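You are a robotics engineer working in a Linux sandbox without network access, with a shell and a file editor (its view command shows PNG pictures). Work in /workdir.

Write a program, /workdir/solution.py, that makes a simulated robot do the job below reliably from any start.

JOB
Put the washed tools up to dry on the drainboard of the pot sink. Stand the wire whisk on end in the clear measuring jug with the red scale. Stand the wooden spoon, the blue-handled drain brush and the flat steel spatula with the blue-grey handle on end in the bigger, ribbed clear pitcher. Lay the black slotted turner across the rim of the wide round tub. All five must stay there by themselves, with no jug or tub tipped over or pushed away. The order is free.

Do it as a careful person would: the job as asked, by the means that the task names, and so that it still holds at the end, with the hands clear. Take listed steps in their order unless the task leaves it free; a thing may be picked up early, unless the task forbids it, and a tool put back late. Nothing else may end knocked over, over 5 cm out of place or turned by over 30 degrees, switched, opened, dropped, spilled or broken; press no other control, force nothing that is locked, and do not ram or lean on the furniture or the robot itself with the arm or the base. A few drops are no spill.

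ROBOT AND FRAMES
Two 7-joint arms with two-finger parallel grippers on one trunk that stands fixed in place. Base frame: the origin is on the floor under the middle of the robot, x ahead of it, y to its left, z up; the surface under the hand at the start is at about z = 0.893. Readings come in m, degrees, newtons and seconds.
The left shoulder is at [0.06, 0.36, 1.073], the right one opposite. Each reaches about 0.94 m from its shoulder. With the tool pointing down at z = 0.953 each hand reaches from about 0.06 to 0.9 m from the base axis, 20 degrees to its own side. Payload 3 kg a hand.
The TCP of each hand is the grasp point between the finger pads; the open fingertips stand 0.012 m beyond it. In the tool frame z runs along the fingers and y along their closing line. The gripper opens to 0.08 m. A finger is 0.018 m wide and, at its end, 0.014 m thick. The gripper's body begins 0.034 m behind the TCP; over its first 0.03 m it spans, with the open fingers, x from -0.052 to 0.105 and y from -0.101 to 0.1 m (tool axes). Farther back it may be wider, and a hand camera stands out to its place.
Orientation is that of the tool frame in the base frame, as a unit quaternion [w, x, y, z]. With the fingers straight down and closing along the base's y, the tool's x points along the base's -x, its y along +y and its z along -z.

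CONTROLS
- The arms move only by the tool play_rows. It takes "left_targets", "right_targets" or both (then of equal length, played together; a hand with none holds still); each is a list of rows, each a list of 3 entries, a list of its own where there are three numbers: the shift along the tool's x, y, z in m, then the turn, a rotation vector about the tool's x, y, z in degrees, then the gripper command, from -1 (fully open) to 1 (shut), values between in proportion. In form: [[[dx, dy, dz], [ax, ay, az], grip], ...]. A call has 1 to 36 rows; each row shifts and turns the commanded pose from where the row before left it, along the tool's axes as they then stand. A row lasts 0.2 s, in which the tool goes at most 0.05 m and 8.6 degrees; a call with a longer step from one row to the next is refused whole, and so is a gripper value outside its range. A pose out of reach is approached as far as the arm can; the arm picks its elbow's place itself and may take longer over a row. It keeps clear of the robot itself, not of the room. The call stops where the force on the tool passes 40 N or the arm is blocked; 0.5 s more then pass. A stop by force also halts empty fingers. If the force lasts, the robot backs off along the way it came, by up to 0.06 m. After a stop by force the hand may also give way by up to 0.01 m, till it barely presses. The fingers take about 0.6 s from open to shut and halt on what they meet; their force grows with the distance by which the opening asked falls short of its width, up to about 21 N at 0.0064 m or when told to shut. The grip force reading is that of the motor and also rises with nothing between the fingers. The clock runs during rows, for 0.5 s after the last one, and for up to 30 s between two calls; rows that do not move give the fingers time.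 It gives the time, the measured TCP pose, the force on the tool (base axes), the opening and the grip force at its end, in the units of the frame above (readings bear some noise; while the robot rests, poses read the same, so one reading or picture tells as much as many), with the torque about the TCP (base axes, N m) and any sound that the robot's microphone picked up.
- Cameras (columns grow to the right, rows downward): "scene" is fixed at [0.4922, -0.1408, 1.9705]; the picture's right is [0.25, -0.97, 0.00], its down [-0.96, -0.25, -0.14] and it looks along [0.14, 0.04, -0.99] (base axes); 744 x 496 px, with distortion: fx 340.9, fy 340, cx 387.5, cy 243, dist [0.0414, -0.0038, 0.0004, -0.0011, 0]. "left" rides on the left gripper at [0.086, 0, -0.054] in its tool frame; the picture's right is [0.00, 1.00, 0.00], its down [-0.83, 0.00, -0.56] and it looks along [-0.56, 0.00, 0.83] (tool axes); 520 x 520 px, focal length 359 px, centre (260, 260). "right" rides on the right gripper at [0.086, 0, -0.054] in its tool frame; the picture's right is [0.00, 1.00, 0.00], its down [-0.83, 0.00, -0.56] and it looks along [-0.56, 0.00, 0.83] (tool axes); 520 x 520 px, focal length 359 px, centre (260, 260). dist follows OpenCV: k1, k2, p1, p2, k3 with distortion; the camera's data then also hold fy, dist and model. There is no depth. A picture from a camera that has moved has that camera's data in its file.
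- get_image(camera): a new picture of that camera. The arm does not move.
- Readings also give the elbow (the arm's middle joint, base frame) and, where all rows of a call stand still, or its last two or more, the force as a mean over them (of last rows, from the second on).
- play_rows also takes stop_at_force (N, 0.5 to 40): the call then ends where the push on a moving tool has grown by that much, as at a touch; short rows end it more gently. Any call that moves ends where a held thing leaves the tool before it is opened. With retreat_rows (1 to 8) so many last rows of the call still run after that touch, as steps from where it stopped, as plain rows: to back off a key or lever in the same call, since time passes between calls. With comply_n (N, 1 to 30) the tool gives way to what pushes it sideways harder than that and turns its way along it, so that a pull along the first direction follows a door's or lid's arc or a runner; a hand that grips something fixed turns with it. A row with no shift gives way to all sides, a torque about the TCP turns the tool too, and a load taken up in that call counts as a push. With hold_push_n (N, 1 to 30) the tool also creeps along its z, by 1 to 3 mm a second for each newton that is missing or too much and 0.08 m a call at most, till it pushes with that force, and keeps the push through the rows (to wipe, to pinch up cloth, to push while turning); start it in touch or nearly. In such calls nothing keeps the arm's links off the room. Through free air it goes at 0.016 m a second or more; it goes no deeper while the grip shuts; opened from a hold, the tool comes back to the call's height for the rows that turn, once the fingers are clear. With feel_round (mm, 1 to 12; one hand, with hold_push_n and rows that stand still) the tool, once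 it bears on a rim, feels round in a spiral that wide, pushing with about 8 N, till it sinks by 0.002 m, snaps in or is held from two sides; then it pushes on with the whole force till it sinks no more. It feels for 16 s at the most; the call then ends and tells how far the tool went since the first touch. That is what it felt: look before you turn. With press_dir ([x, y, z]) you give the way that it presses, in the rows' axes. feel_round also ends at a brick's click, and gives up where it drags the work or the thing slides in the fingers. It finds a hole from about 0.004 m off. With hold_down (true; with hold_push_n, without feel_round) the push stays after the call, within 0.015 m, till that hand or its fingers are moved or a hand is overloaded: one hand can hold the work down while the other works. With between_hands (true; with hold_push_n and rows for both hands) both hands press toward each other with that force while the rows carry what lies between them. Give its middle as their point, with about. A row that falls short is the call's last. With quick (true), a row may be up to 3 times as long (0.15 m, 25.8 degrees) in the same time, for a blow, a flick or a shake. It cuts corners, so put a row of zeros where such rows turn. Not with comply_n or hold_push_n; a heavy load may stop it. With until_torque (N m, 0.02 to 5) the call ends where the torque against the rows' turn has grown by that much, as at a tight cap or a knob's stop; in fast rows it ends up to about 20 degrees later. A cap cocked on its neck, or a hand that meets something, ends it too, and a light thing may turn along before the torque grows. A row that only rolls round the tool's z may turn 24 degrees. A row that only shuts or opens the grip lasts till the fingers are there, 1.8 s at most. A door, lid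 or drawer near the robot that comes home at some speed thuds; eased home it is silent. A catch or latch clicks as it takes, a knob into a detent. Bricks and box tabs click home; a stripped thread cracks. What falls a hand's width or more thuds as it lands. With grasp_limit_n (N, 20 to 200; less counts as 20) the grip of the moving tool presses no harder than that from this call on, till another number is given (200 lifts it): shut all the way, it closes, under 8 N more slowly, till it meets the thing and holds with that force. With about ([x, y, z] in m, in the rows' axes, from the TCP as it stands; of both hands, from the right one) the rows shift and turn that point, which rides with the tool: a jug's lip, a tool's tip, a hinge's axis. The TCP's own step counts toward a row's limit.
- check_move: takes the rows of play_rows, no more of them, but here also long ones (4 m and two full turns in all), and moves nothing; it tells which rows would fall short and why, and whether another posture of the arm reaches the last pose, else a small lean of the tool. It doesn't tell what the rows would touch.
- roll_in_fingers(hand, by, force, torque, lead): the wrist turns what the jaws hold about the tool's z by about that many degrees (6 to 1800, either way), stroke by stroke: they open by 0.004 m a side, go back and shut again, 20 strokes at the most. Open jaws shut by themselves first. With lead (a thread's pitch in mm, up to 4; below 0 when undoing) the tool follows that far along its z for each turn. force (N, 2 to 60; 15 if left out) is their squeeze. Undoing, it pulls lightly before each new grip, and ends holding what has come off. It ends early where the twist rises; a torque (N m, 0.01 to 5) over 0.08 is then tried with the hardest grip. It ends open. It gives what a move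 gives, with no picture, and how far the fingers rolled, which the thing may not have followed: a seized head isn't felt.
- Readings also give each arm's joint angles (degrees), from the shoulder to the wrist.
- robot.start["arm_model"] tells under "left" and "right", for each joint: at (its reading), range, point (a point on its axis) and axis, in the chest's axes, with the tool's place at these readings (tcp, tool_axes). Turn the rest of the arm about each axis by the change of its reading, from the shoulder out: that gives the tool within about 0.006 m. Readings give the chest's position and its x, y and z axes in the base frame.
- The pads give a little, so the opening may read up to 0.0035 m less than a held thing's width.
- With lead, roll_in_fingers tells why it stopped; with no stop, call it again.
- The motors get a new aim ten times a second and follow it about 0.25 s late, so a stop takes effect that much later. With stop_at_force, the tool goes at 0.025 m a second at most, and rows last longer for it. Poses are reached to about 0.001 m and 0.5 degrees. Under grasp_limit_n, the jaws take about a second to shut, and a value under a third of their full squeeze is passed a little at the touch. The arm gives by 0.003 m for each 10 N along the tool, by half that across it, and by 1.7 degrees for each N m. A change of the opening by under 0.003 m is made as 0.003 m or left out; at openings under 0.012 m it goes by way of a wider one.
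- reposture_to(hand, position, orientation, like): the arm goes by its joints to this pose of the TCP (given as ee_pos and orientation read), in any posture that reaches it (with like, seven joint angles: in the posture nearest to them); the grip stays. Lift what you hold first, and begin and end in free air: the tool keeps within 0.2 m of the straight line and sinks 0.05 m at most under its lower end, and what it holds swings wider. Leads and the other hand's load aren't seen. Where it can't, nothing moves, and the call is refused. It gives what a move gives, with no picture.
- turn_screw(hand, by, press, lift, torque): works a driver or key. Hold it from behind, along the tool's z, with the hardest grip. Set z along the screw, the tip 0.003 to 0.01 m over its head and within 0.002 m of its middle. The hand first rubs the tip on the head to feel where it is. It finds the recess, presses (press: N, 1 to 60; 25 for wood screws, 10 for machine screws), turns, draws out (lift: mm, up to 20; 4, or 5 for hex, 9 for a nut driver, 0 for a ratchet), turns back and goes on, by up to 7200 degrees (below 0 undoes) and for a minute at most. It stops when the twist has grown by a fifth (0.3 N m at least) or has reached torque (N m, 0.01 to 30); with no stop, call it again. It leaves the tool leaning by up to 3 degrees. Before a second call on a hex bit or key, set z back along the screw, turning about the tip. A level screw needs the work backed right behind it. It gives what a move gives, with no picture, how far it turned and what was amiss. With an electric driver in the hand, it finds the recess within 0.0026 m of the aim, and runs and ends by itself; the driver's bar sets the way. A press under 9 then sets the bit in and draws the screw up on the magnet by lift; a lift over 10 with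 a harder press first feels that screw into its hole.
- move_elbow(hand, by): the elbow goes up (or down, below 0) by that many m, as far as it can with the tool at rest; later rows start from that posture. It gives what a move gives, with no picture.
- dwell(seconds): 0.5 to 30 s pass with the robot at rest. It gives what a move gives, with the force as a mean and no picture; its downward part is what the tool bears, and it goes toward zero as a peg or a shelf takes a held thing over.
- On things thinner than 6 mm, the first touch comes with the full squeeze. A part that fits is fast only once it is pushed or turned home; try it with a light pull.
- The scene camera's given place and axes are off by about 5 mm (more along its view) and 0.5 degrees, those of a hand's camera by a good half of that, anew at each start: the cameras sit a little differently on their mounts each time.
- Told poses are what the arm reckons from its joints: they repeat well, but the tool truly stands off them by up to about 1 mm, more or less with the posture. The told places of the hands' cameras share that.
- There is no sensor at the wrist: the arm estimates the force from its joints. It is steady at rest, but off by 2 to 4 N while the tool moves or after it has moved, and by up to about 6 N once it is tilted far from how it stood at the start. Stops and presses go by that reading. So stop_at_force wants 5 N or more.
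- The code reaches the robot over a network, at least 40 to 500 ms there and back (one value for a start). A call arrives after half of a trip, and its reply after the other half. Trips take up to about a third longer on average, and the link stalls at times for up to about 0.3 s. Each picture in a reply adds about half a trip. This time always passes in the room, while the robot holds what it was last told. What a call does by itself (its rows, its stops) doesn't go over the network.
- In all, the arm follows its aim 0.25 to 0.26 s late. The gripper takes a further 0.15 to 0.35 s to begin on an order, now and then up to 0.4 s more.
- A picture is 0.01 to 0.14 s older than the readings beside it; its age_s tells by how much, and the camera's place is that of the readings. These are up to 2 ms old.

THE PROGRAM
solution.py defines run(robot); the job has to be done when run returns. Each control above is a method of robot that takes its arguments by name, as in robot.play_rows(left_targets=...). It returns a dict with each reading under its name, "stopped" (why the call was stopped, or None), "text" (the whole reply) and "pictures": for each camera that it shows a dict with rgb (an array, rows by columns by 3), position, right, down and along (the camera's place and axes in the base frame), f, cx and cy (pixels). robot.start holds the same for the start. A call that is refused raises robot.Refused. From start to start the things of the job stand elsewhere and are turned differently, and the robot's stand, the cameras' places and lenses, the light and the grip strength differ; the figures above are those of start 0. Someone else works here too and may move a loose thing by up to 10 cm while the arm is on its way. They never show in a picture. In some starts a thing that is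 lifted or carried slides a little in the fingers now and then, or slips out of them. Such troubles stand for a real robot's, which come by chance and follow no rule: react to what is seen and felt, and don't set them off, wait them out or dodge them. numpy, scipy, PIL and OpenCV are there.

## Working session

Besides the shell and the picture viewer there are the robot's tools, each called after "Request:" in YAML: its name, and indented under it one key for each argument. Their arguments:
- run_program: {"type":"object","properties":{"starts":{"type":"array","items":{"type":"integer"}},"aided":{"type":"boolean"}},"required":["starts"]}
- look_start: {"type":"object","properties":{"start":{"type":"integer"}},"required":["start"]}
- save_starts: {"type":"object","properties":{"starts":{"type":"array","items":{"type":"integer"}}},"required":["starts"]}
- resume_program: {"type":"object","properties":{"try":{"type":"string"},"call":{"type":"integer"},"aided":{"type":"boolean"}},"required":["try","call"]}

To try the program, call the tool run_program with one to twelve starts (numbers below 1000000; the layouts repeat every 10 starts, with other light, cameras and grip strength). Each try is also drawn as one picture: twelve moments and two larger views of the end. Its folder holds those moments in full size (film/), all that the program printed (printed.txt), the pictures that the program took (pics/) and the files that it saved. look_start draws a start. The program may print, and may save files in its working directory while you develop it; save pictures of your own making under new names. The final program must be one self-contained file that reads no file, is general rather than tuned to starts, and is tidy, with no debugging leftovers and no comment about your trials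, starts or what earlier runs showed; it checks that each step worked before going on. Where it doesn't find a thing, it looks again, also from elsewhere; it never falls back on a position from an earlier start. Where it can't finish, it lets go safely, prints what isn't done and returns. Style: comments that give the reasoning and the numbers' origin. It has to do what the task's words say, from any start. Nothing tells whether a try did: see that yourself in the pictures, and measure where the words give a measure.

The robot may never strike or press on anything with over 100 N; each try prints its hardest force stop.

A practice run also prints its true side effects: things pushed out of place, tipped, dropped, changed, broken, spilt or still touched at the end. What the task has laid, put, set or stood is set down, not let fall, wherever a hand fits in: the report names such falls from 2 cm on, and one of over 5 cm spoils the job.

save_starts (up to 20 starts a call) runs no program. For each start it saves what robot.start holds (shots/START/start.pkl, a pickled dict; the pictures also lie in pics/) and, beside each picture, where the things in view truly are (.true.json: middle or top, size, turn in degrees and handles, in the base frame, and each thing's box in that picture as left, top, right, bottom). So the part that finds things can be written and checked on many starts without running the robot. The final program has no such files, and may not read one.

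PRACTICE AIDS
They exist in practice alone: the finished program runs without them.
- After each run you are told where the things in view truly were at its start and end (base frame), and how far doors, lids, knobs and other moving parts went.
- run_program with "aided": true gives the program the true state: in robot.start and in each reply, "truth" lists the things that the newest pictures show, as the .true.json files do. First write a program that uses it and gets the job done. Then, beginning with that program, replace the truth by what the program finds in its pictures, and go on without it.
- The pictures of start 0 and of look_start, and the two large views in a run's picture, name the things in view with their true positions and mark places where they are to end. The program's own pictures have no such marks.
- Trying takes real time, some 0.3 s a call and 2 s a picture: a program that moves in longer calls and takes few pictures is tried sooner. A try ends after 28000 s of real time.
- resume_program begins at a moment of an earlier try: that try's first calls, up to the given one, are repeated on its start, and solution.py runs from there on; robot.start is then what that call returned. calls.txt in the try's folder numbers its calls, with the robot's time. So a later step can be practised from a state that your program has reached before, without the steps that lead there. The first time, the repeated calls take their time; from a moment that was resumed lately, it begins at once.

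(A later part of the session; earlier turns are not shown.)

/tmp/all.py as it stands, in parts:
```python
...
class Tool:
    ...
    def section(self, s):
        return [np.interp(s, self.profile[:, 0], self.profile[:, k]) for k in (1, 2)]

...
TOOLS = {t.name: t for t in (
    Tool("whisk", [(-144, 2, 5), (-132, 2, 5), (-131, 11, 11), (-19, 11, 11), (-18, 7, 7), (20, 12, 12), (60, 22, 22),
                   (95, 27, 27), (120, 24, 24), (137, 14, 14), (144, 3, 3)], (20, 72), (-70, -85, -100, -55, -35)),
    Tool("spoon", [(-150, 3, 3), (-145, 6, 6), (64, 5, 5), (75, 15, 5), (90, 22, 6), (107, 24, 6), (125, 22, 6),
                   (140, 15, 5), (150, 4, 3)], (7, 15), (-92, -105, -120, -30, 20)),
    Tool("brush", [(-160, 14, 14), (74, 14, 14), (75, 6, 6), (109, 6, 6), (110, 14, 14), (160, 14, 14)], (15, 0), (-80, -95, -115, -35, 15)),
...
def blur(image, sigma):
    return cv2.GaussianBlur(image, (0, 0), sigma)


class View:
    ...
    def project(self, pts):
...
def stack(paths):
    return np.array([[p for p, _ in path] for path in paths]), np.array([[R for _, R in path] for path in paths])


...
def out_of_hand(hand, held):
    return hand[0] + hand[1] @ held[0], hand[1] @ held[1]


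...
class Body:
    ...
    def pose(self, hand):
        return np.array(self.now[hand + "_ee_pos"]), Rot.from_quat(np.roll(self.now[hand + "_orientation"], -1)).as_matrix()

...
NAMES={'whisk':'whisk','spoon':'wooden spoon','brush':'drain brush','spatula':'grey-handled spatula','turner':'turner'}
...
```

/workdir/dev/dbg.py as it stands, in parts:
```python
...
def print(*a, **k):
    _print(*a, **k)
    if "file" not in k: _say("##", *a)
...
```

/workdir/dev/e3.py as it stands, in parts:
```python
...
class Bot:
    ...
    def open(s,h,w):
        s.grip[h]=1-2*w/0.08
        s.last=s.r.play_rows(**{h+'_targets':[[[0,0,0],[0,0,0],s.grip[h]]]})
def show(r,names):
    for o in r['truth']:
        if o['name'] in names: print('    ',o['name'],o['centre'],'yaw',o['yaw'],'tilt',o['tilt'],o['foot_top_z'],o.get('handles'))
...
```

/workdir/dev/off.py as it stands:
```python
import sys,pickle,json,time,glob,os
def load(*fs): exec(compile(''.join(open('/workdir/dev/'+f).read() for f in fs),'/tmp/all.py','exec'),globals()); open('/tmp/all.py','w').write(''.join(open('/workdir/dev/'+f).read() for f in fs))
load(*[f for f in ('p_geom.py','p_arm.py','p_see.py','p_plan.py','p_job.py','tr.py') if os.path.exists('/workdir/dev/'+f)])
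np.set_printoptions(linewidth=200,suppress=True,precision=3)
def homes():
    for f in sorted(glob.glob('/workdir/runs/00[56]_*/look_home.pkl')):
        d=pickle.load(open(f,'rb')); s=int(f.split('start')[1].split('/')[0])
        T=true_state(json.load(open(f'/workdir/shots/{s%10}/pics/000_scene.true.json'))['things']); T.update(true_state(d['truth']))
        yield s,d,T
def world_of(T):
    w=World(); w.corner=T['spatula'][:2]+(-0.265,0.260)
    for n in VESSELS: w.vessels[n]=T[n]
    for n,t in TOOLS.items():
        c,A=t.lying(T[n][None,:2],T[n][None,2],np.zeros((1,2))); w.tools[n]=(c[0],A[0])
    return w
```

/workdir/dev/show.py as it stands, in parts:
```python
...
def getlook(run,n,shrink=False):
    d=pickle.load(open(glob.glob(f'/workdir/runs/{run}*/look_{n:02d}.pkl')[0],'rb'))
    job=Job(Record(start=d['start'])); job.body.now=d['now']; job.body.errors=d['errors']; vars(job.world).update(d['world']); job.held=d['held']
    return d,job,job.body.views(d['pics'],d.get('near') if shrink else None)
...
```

View /tmp/m.png

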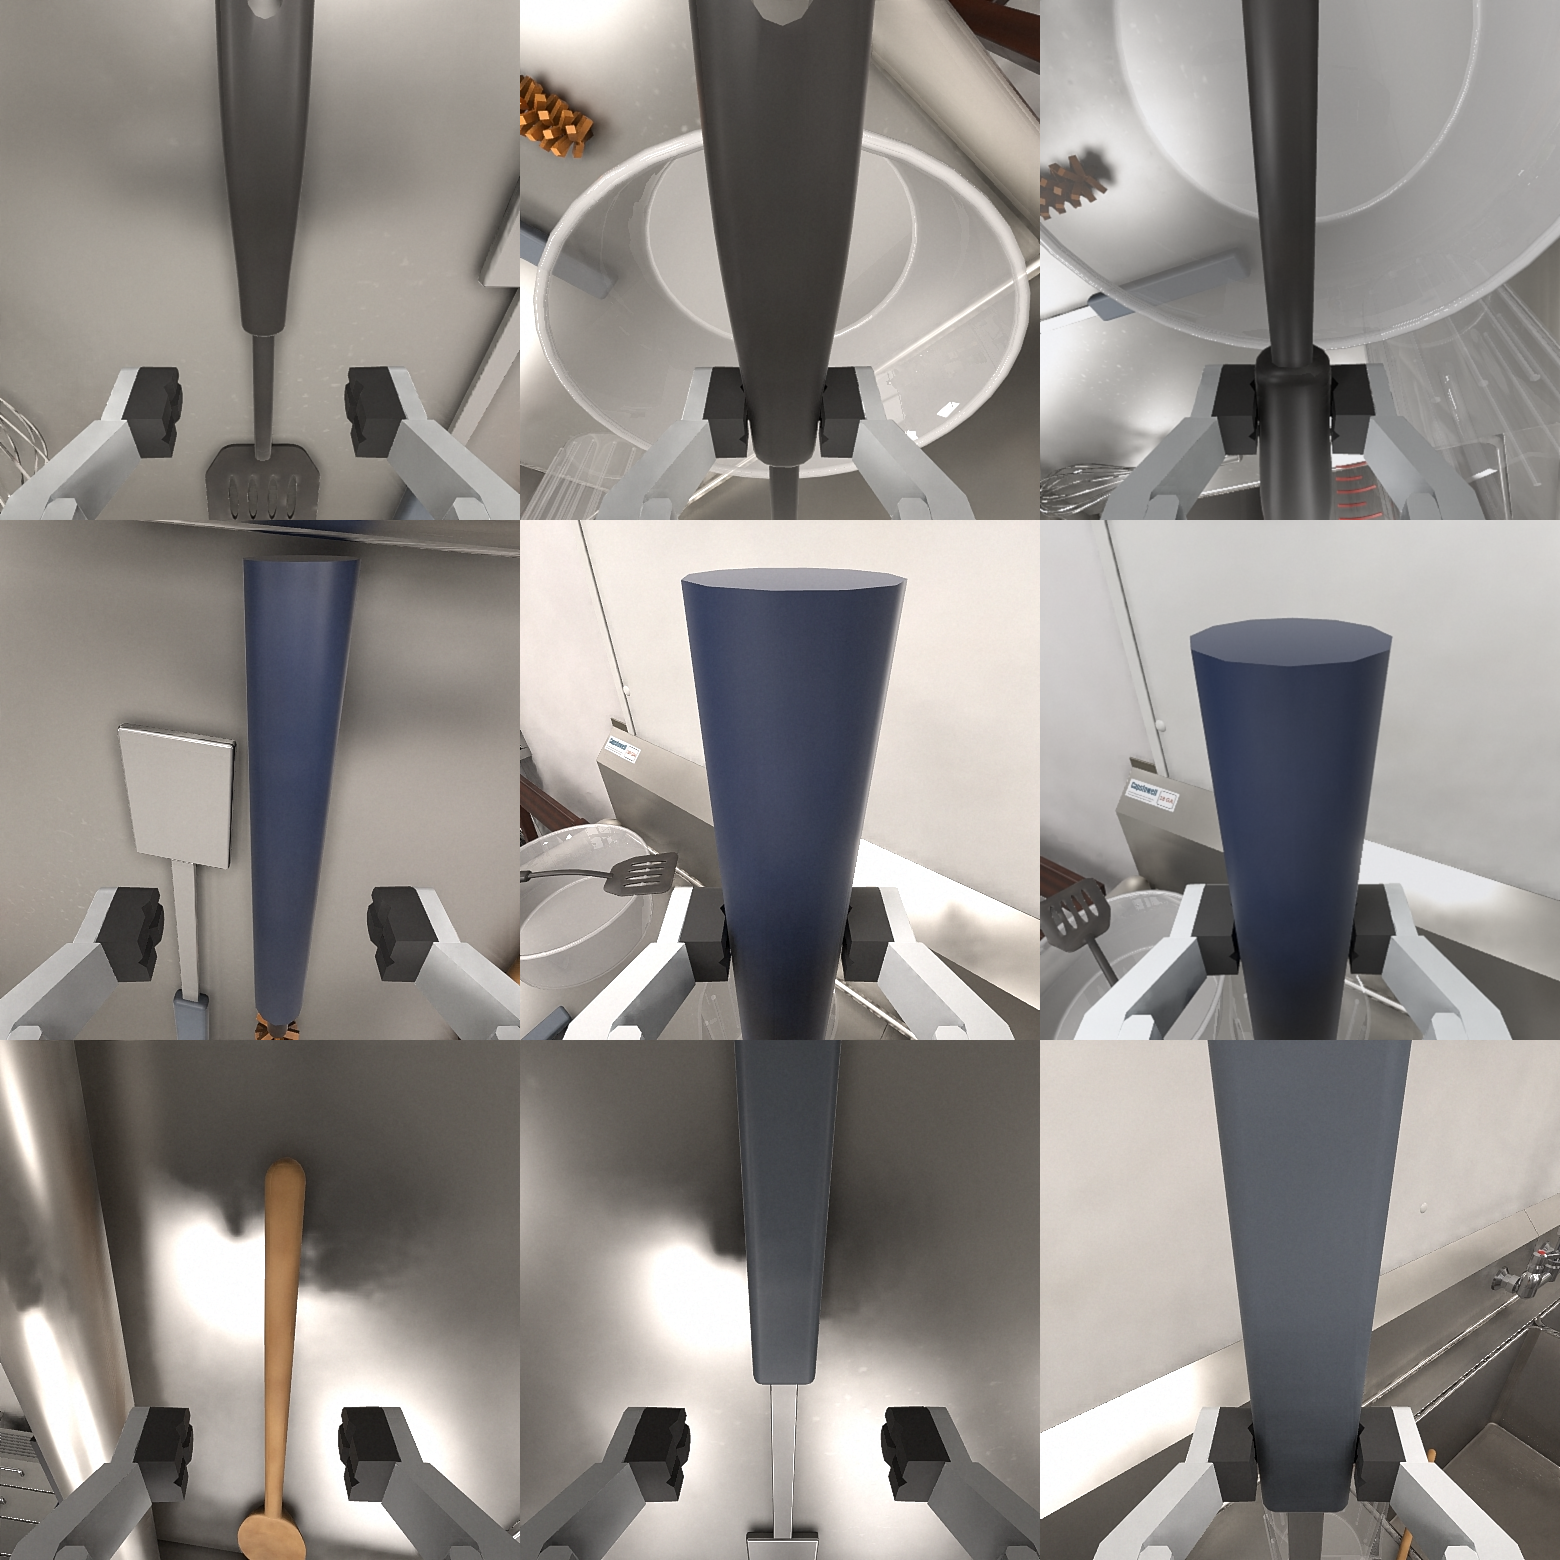

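```bash
cd /workdir && cat > /tmp/a.py <<'E'
exec(open('/workdir/dev/show.py').read())
from scipy.ndimage import map_coordinates
def widths(run,n,h,name,pose=None):
    d,job,V=getlook(run,n); v=[x for x in V if x.camera==h][0]; t=TOOLS[name]
    T={o['name']:o for o in d['truth']}[NAMES[name]]
    if pose is None: c,A=job.world.tools[name] if name in job.world.tools else out_of_hand(job.body.pose(h),job.held)
    c=c+A[:,0]*((np.array(T['centre'])-c)@A[:,0])
    im=np.log(blur(v.pic['rgb'].astype(np.float32),0.7)+12); out=[]
    for s in np.arange(-t.half-0.004,0.06,0.008):
        p=c+s*A[:,0]; uv=v.project(p[None])[0]
        if not (5<uv[1]<515): continue
        w=t.section(s)[0]; ys=np.linspace(0.3*w,1.9*w+.002,200); r=[]
        for k in (-1,1):
            u=v.project(p+k*ys[:,None]*A[:,1]); vals=np.stack([map_coordinates(im[...,j],[u[:,1],u[:,0]],order=1) for j in range(3)],1)
            g=np.linalg.norm(np.gradient(cv2.GaussianBlur(vals,(1,0),0,sigmaY=3),axis=0),axis=1); r.append(ys[np.argmax(g)])
        dist=np.linalg.norm(np.cross(p-v.place,A[:,0]))
        out.append(f"{s*1000:.0f}:{500*sum(r):.2f}")
    print(run,n,name,f'd={dist*1000:.0f}',' '.join(out))
for a in [('008_start40',13,'right','brush'),('008_start41',6,'left','brush'),('008_start40',14,'right','brush'),('008_start41',7,'left','brush'),
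 ('008_start40',17,'right','spoon'),('008_start41',12,'right','spoon'),('008_start40',18,'right','spoon'),('008_start41',13,'right','spoon'),
 ('008_start40',25,'right','spatula'),('008_start40',26,'right','spatula'),('008_start40',2,'left','turner'),('008_start41',2,'left','turner'),('008_start40',3,'left','turner'),('008_start41',3,'left','turner')]: widths(*a)
E
python3 /tmp/a.py; ls runs/00[234]*/pics | head -60 | tr '\n' ' '
```

```text
008_start40 13 brush d=108 -164:10.21 -156:14.68 -148:14.68 -140:14.62 -132:14.62 -124:14.56 -116:14.56 -108:14.68 -100:17.75 -92:18.12 -84:18.55 -76:18.85 -68:19.28 -60:19.59 -52:19.96 -44:20.26 -36:14.87 -28:14.93 -20:14.87 -12:14.81 -4:14.81 4:14.81 12:14.81 20:14.81 28:14.81 36:14.74 44:14.74 52:14.62
008_start41 6 brush d=107 -164:11.01 -156:14.56 -148:14.56 -140:14.56 -132:14.50 -124:14.56 -116:14.62 -108:14.74 -100:14.81 -92:14.81 -84:14.87 -76:14.81 -68:14.74 -60:14.74 -52:14.74 -44:14.74 -36:14.74 -28:14.74 -20:14.74 -12:14.74 -4:14.68 4:14.68 12:14.68 20:14.68 28:14.62 36:14.50 44:14.44 52:14.44
008_start40 14 brush d=58 -164:24.43 -156:15.97 -148:15.91 -140:15.91 -132:15.91 -124:15.91 -116:15.91 -108:15.91 -100:15.97 -92:23.63 -84:26.64 -76:16.65 -68:17.50 -60:18.36 -52:16.71 -44:17.20 -36:15.97 -28:15.91 -20:15.79 -12:16.89
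008_start41 7 brush d=58 -164:16.22 -156:15.60 -148:15.60 -140:15.60 -132:15.60 -124:15.60 -116:15.54 -108:15.66 -100:23.02 -92:25.47 -84:16.40 -76:15.85 -68:16.52 -60:15.54 -52:15.48 -44:15.60 -36:15.54 -28:15.54 -20:15.54
008_start40 17 spoon d=115 -154:4.04 -146:5.68 -138:6.49 -130:6.40 -122:6.36 -114:6.27 -106:6.32 -98:6.22 -90:6.19 -82:6.23 -74:6.17 -66:6.13 -58:6.13 -50:6.01 -42:5.97 -34:5.88 -26:5.77 -18:5.81 -10:5.75 -2:5.63 6:5.52 14:5.62 22:5.48 30:5.57 38:5.41 46:4.86 54:5.31
008_start41 12 spoon d=116 -154:3.12 -146:6.03 -138:6.49 -130:6.45 -122:6.36 -114:6.32 -106:6.34 -98:6.34 -90:6.36 -82:6.18 -74:6.17 -66:6.24 -58:6.21 -50:5.95 -42:6.05 -34:5.99 -26:5.87 -18:5.84 -10:5.62 -2:5.71 6:5.60 14:5.48 22:5.61 30:5.47 38:5.79 46:5.27 54:5.11
008_start40 18 spoon d=64 -154:4.51 -146:5.84 -138:6.55 -130:6.57 -122:6.53 -114:6.61 -106:8.47 -98:6.62 -90:7.73 -82:6.88 -74:6.62 -66:7.05 -58:7.39 -50:6.85 -42:6.11 -34:6.02 -26:6.01 -18:5.92 -10:5.80
008_start41 13 spoon d=66 -154:2.88 -146:8.06 -138:8.55 -130:7.38 -122:6.70 -114:6.64 -106:6.63 -98:6.28 -90:6.27 -82:6.99 -74:6.53 -66:7.16 -58:7.69 -50:6.01 -42:6.05 -34:6.04 -26:5.90 -18:5.92 -10:8.93
008_start40 25 spatula d=111 -149:12.50 -141:12.07 -133:13.72 -125:13.77 -117:13.61 -109:13.72 -101:13.72 -93:13.45 -85:13.61 -77:12.71 -69:13.29 -61:13.29 -53:13.29 -45:13.35 -37:12.55 -29:6.35 -21:5.53 -13:5.65 -5:5.59 3:5.71 11:5.85 19:5.53 27:5.62 35:5.76 43:5.68 51:5.73 59:5.85
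008_start40 26 spatula d=60 -149:13.72 -141:13.72 -133:13.77 -125:13.72 -117:13.72 -109:13.72 -101:13.77 -93:19.05 -85:16.70 -77:22.24 -69:19.58 -61:15.00 -53:13.72 -45:14.36 -37:13.05 -29:12.85 -21:6.11 -13:6.17 -5:6.20 3:6.17
008_start40 2 turner d=109 -151:12.13 -143:12.31 -135:12.44 -127:12.46 -119:12.34 -111:12.07 -103:11.69 -95:11.26 -87:10.83 -79:10.36 -71:9.89 -63:9.50 -55:9.23 -47:9.06 -39:7.25 -31:4.58 -23:4.69 -15:4.77 -7:4.71 1:4.63 9:4.70 17:4.61 25:4.69 33:4.58 41:4.42 49:4.47 57:4.62
008_start41 2 turner d=110 -167:3.88 -159:11.81 -151:12.23 -143:12.41 -135:12.54 -127:12.56 -119:12.44 -111:12.17 -103:11.64 -95:11.21 -87:10.51 -79:10.05 -71:9.63 -63:9.34 -55:9.11 -47:8.39 -39:5.06 -31:4.04 -23:4.23 -15:3.84 -7:3.86 1:3.90 9:3.89 17:4.84
008_start40 3 turner d=59 -151:12.23 -143:12.41 -135:12.65 -127:12.72 -119:12.71 -111:12.48 -103:12.14 -95:11.69 -87:11.20 -79:17.52 -71:15.03 -63:10.85 -55:10.40 -47:10.69 -39:10.24 -31:4.78 -23:4.79 -15:4.53 -7:4.47 1:4.32
008_start41 3 turner d=59 -127:12.77 -119:12.60 -111:12.22 -103:11.69 -95:11.50 -87:11.29 -79:11.11 -71:10.99 -63:10.36 -55:9.85 -47:8.94 -39:4.84 -31:4.92 -23:5.01 -15:5.09 -7:5.09 1:5.12 9:5.12 17:5.07
runs/002_start3/pics: 000_left.json 000_left.png 000_right.json 000_right.png 000_scene.json 000_scene.png 003_scene.json 003_scene.png 006_right.json 006_right.png 008_right.json 008_right.png 011_right.json 011_right.png 013_right.json 013_right.png 017_right.json 017_right.png 019_right.json 019_right.png 022_right.json 022_right.png 024_right.json 024_right.png 028_right.json 028_right.png 030_right.json 030_right.png 034_left.json 034_left.png 036_left.json 036_left.png 038_left.json 038_left.png 042_left.json 042_left.png 043_scene.json 043_scene.png 045_left.json 045_left.png  runs/003_start2/pics: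 000_left.json 000_left.png 000_right.json 000_right.png 000_scene.json 000_scene.png 003_scene.json 003_scene.png 030_right.json 030_right.png 033_right.json 033_right.png 036_right.json 036_right.png 048_right.json 048_right.png 051_right.json 
```

View /workdir/runs/008_start41/film.png

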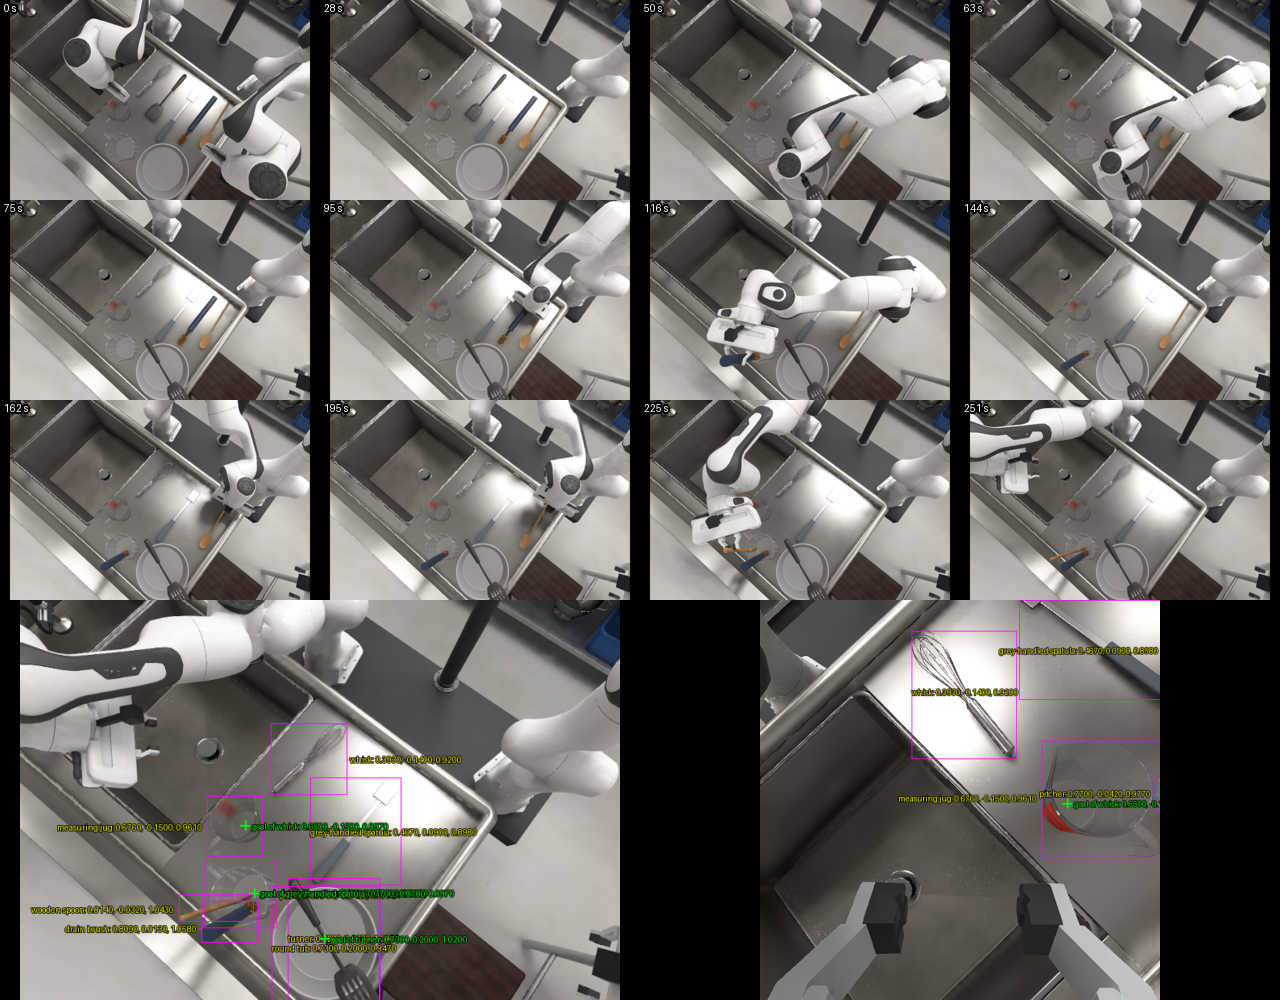

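```bash
cd /workdir && ls runs/008_start41 runs/008_start41/film; sed -n 60,80p runs/008_start41/calls.txt; cat > /tmp/a.py <<'E'
exec(open('/workdir/dev/show.py').read())
for n in (9,10,11,12,13,14):
    d,job,V=getlook('008_start41',n); print(n,d['now']['right_joint angles'],d['now']['right_ee_pos'],d['now']['right_elbow'])
print(d['start']['arm_model']['right']['range'])
E
python3 /tmp/a.py
```

```text
runs/008_start41:
calls.txt
film
film.png
log.txt
look_01.pkl
look_02.pkl
look_03.pkl
look_04.pkl
look_05.pkl
look_06.pkl
look_07.pkl
look_08.pkl
look_09.pkl
look_10.pkl
look_11.pkl
look_12.pkl
look_13.pkl
look_14.pkl
pics
printed.txt
solution.py

runs/008_start41/film:
00_0s.png
01_28s.png
02_50s.png
03_63s.png
04_75s.png
05_95s.png
06_116s.png
07_144s.png
08_162s.png
09_195s.png
10_225s.png
11_251s.png
60 141.9 s play_rows
61 143.7 s reposture_to
62 143.8 s get_image
63 144.1 s get_image
64 144.4 s get_image
65 152.3 s play_rows
66 159.2 s play_rows
67 162.0 s play_rows
68 162.2 s get_image
69 162.5 s get_image
70 162.7 s get_image
71 165.7 s play_rows
72 168.7 s play_rows
73 174.8 s play_rows
74 180.2 s reposture_to
75 180.4 s get_image
76 180.7 s get_image
77 181.0 s get_image
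78 188.9 s play_rows
79 195.0 s play_rows
80 196.7 s play_rows
9 [-5.0, -13.4, -13.5, 86.2, 12.3, 106.8, -87.9] [0.4875, -0.4668, 1.3896] [0.063, -0.38, 1.3989]
10 [-76.6, -28.8, 144.0, 103.6, 24.4, 48.9, 51.3] [0.2699, 0.2708, 0.9582] [0.058, -0.1441, 1.318]
11 [-8.3, -12.9, -10.8, 85.7, 12.9, 107.3, -88.4] [0.4877, -0.4667, 1.39] [0.0661, -0.376, 1.3989]
12 [-69.3, -33.9, 133.1, 101.5, 33.2, 52.1, 45.1] [0.285, 0.2716, 0.9601] [0.038, -0.1299, 1.3041]
13 [-125.9, -17.3, 120.7, 94.8, 108.1, 78.7, 76.5] [0.7365, -0.1557, 1.3305] [0.1958, -0.293, 1.362]
14 [-118.0, -26.2, 125.4, 84.0, 120.5, 50.2, 76.9] [0.7769, -0.0311, 1.3339] [0.2052, -0.231, 1.335]
[[-164.0, 164.0], [-99.0, 99.0], [-164.0, 164.0], [6.0, 174.0], [-164.0, 164.0], [-33.0, 179.0], [-209.0, 119.0]]
```

```bash
cd /workdir && cp -r dev /tmp/dev_before && cat > /tmp/a.py <<'E'
exec(open('/workdir/dev/show.py').read())
fs=sorted(glob.glob('/workdir/runs/00[234]*/pics/*_left.png')+glob.glob('/workdir/runs/00[234]*/pics/*_right.png'))
ims=[]
for f in fs:
    if '/000_' in f: continue
    im=cv2.resize(cv2.imread(f),(130,130),interpolation=cv2.INTER_AREA); cv2.putText(im,f.split('/')[3][:3]+f.split('/')[3][-1]+' '+os.path.basename(f)[:5],(2,12),0,0.4,(0,0,255),1); ims.append(im)
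while len(ims)%12: ims.append(0*ims[0])
cv2.imwrite('/tmp/m.png',np.vstack([np.hstack(ims[k:k+12]) for k in range(0,len(ims),12)]))
E
python3 /tmp/a.py
```

```text
(no output)
```

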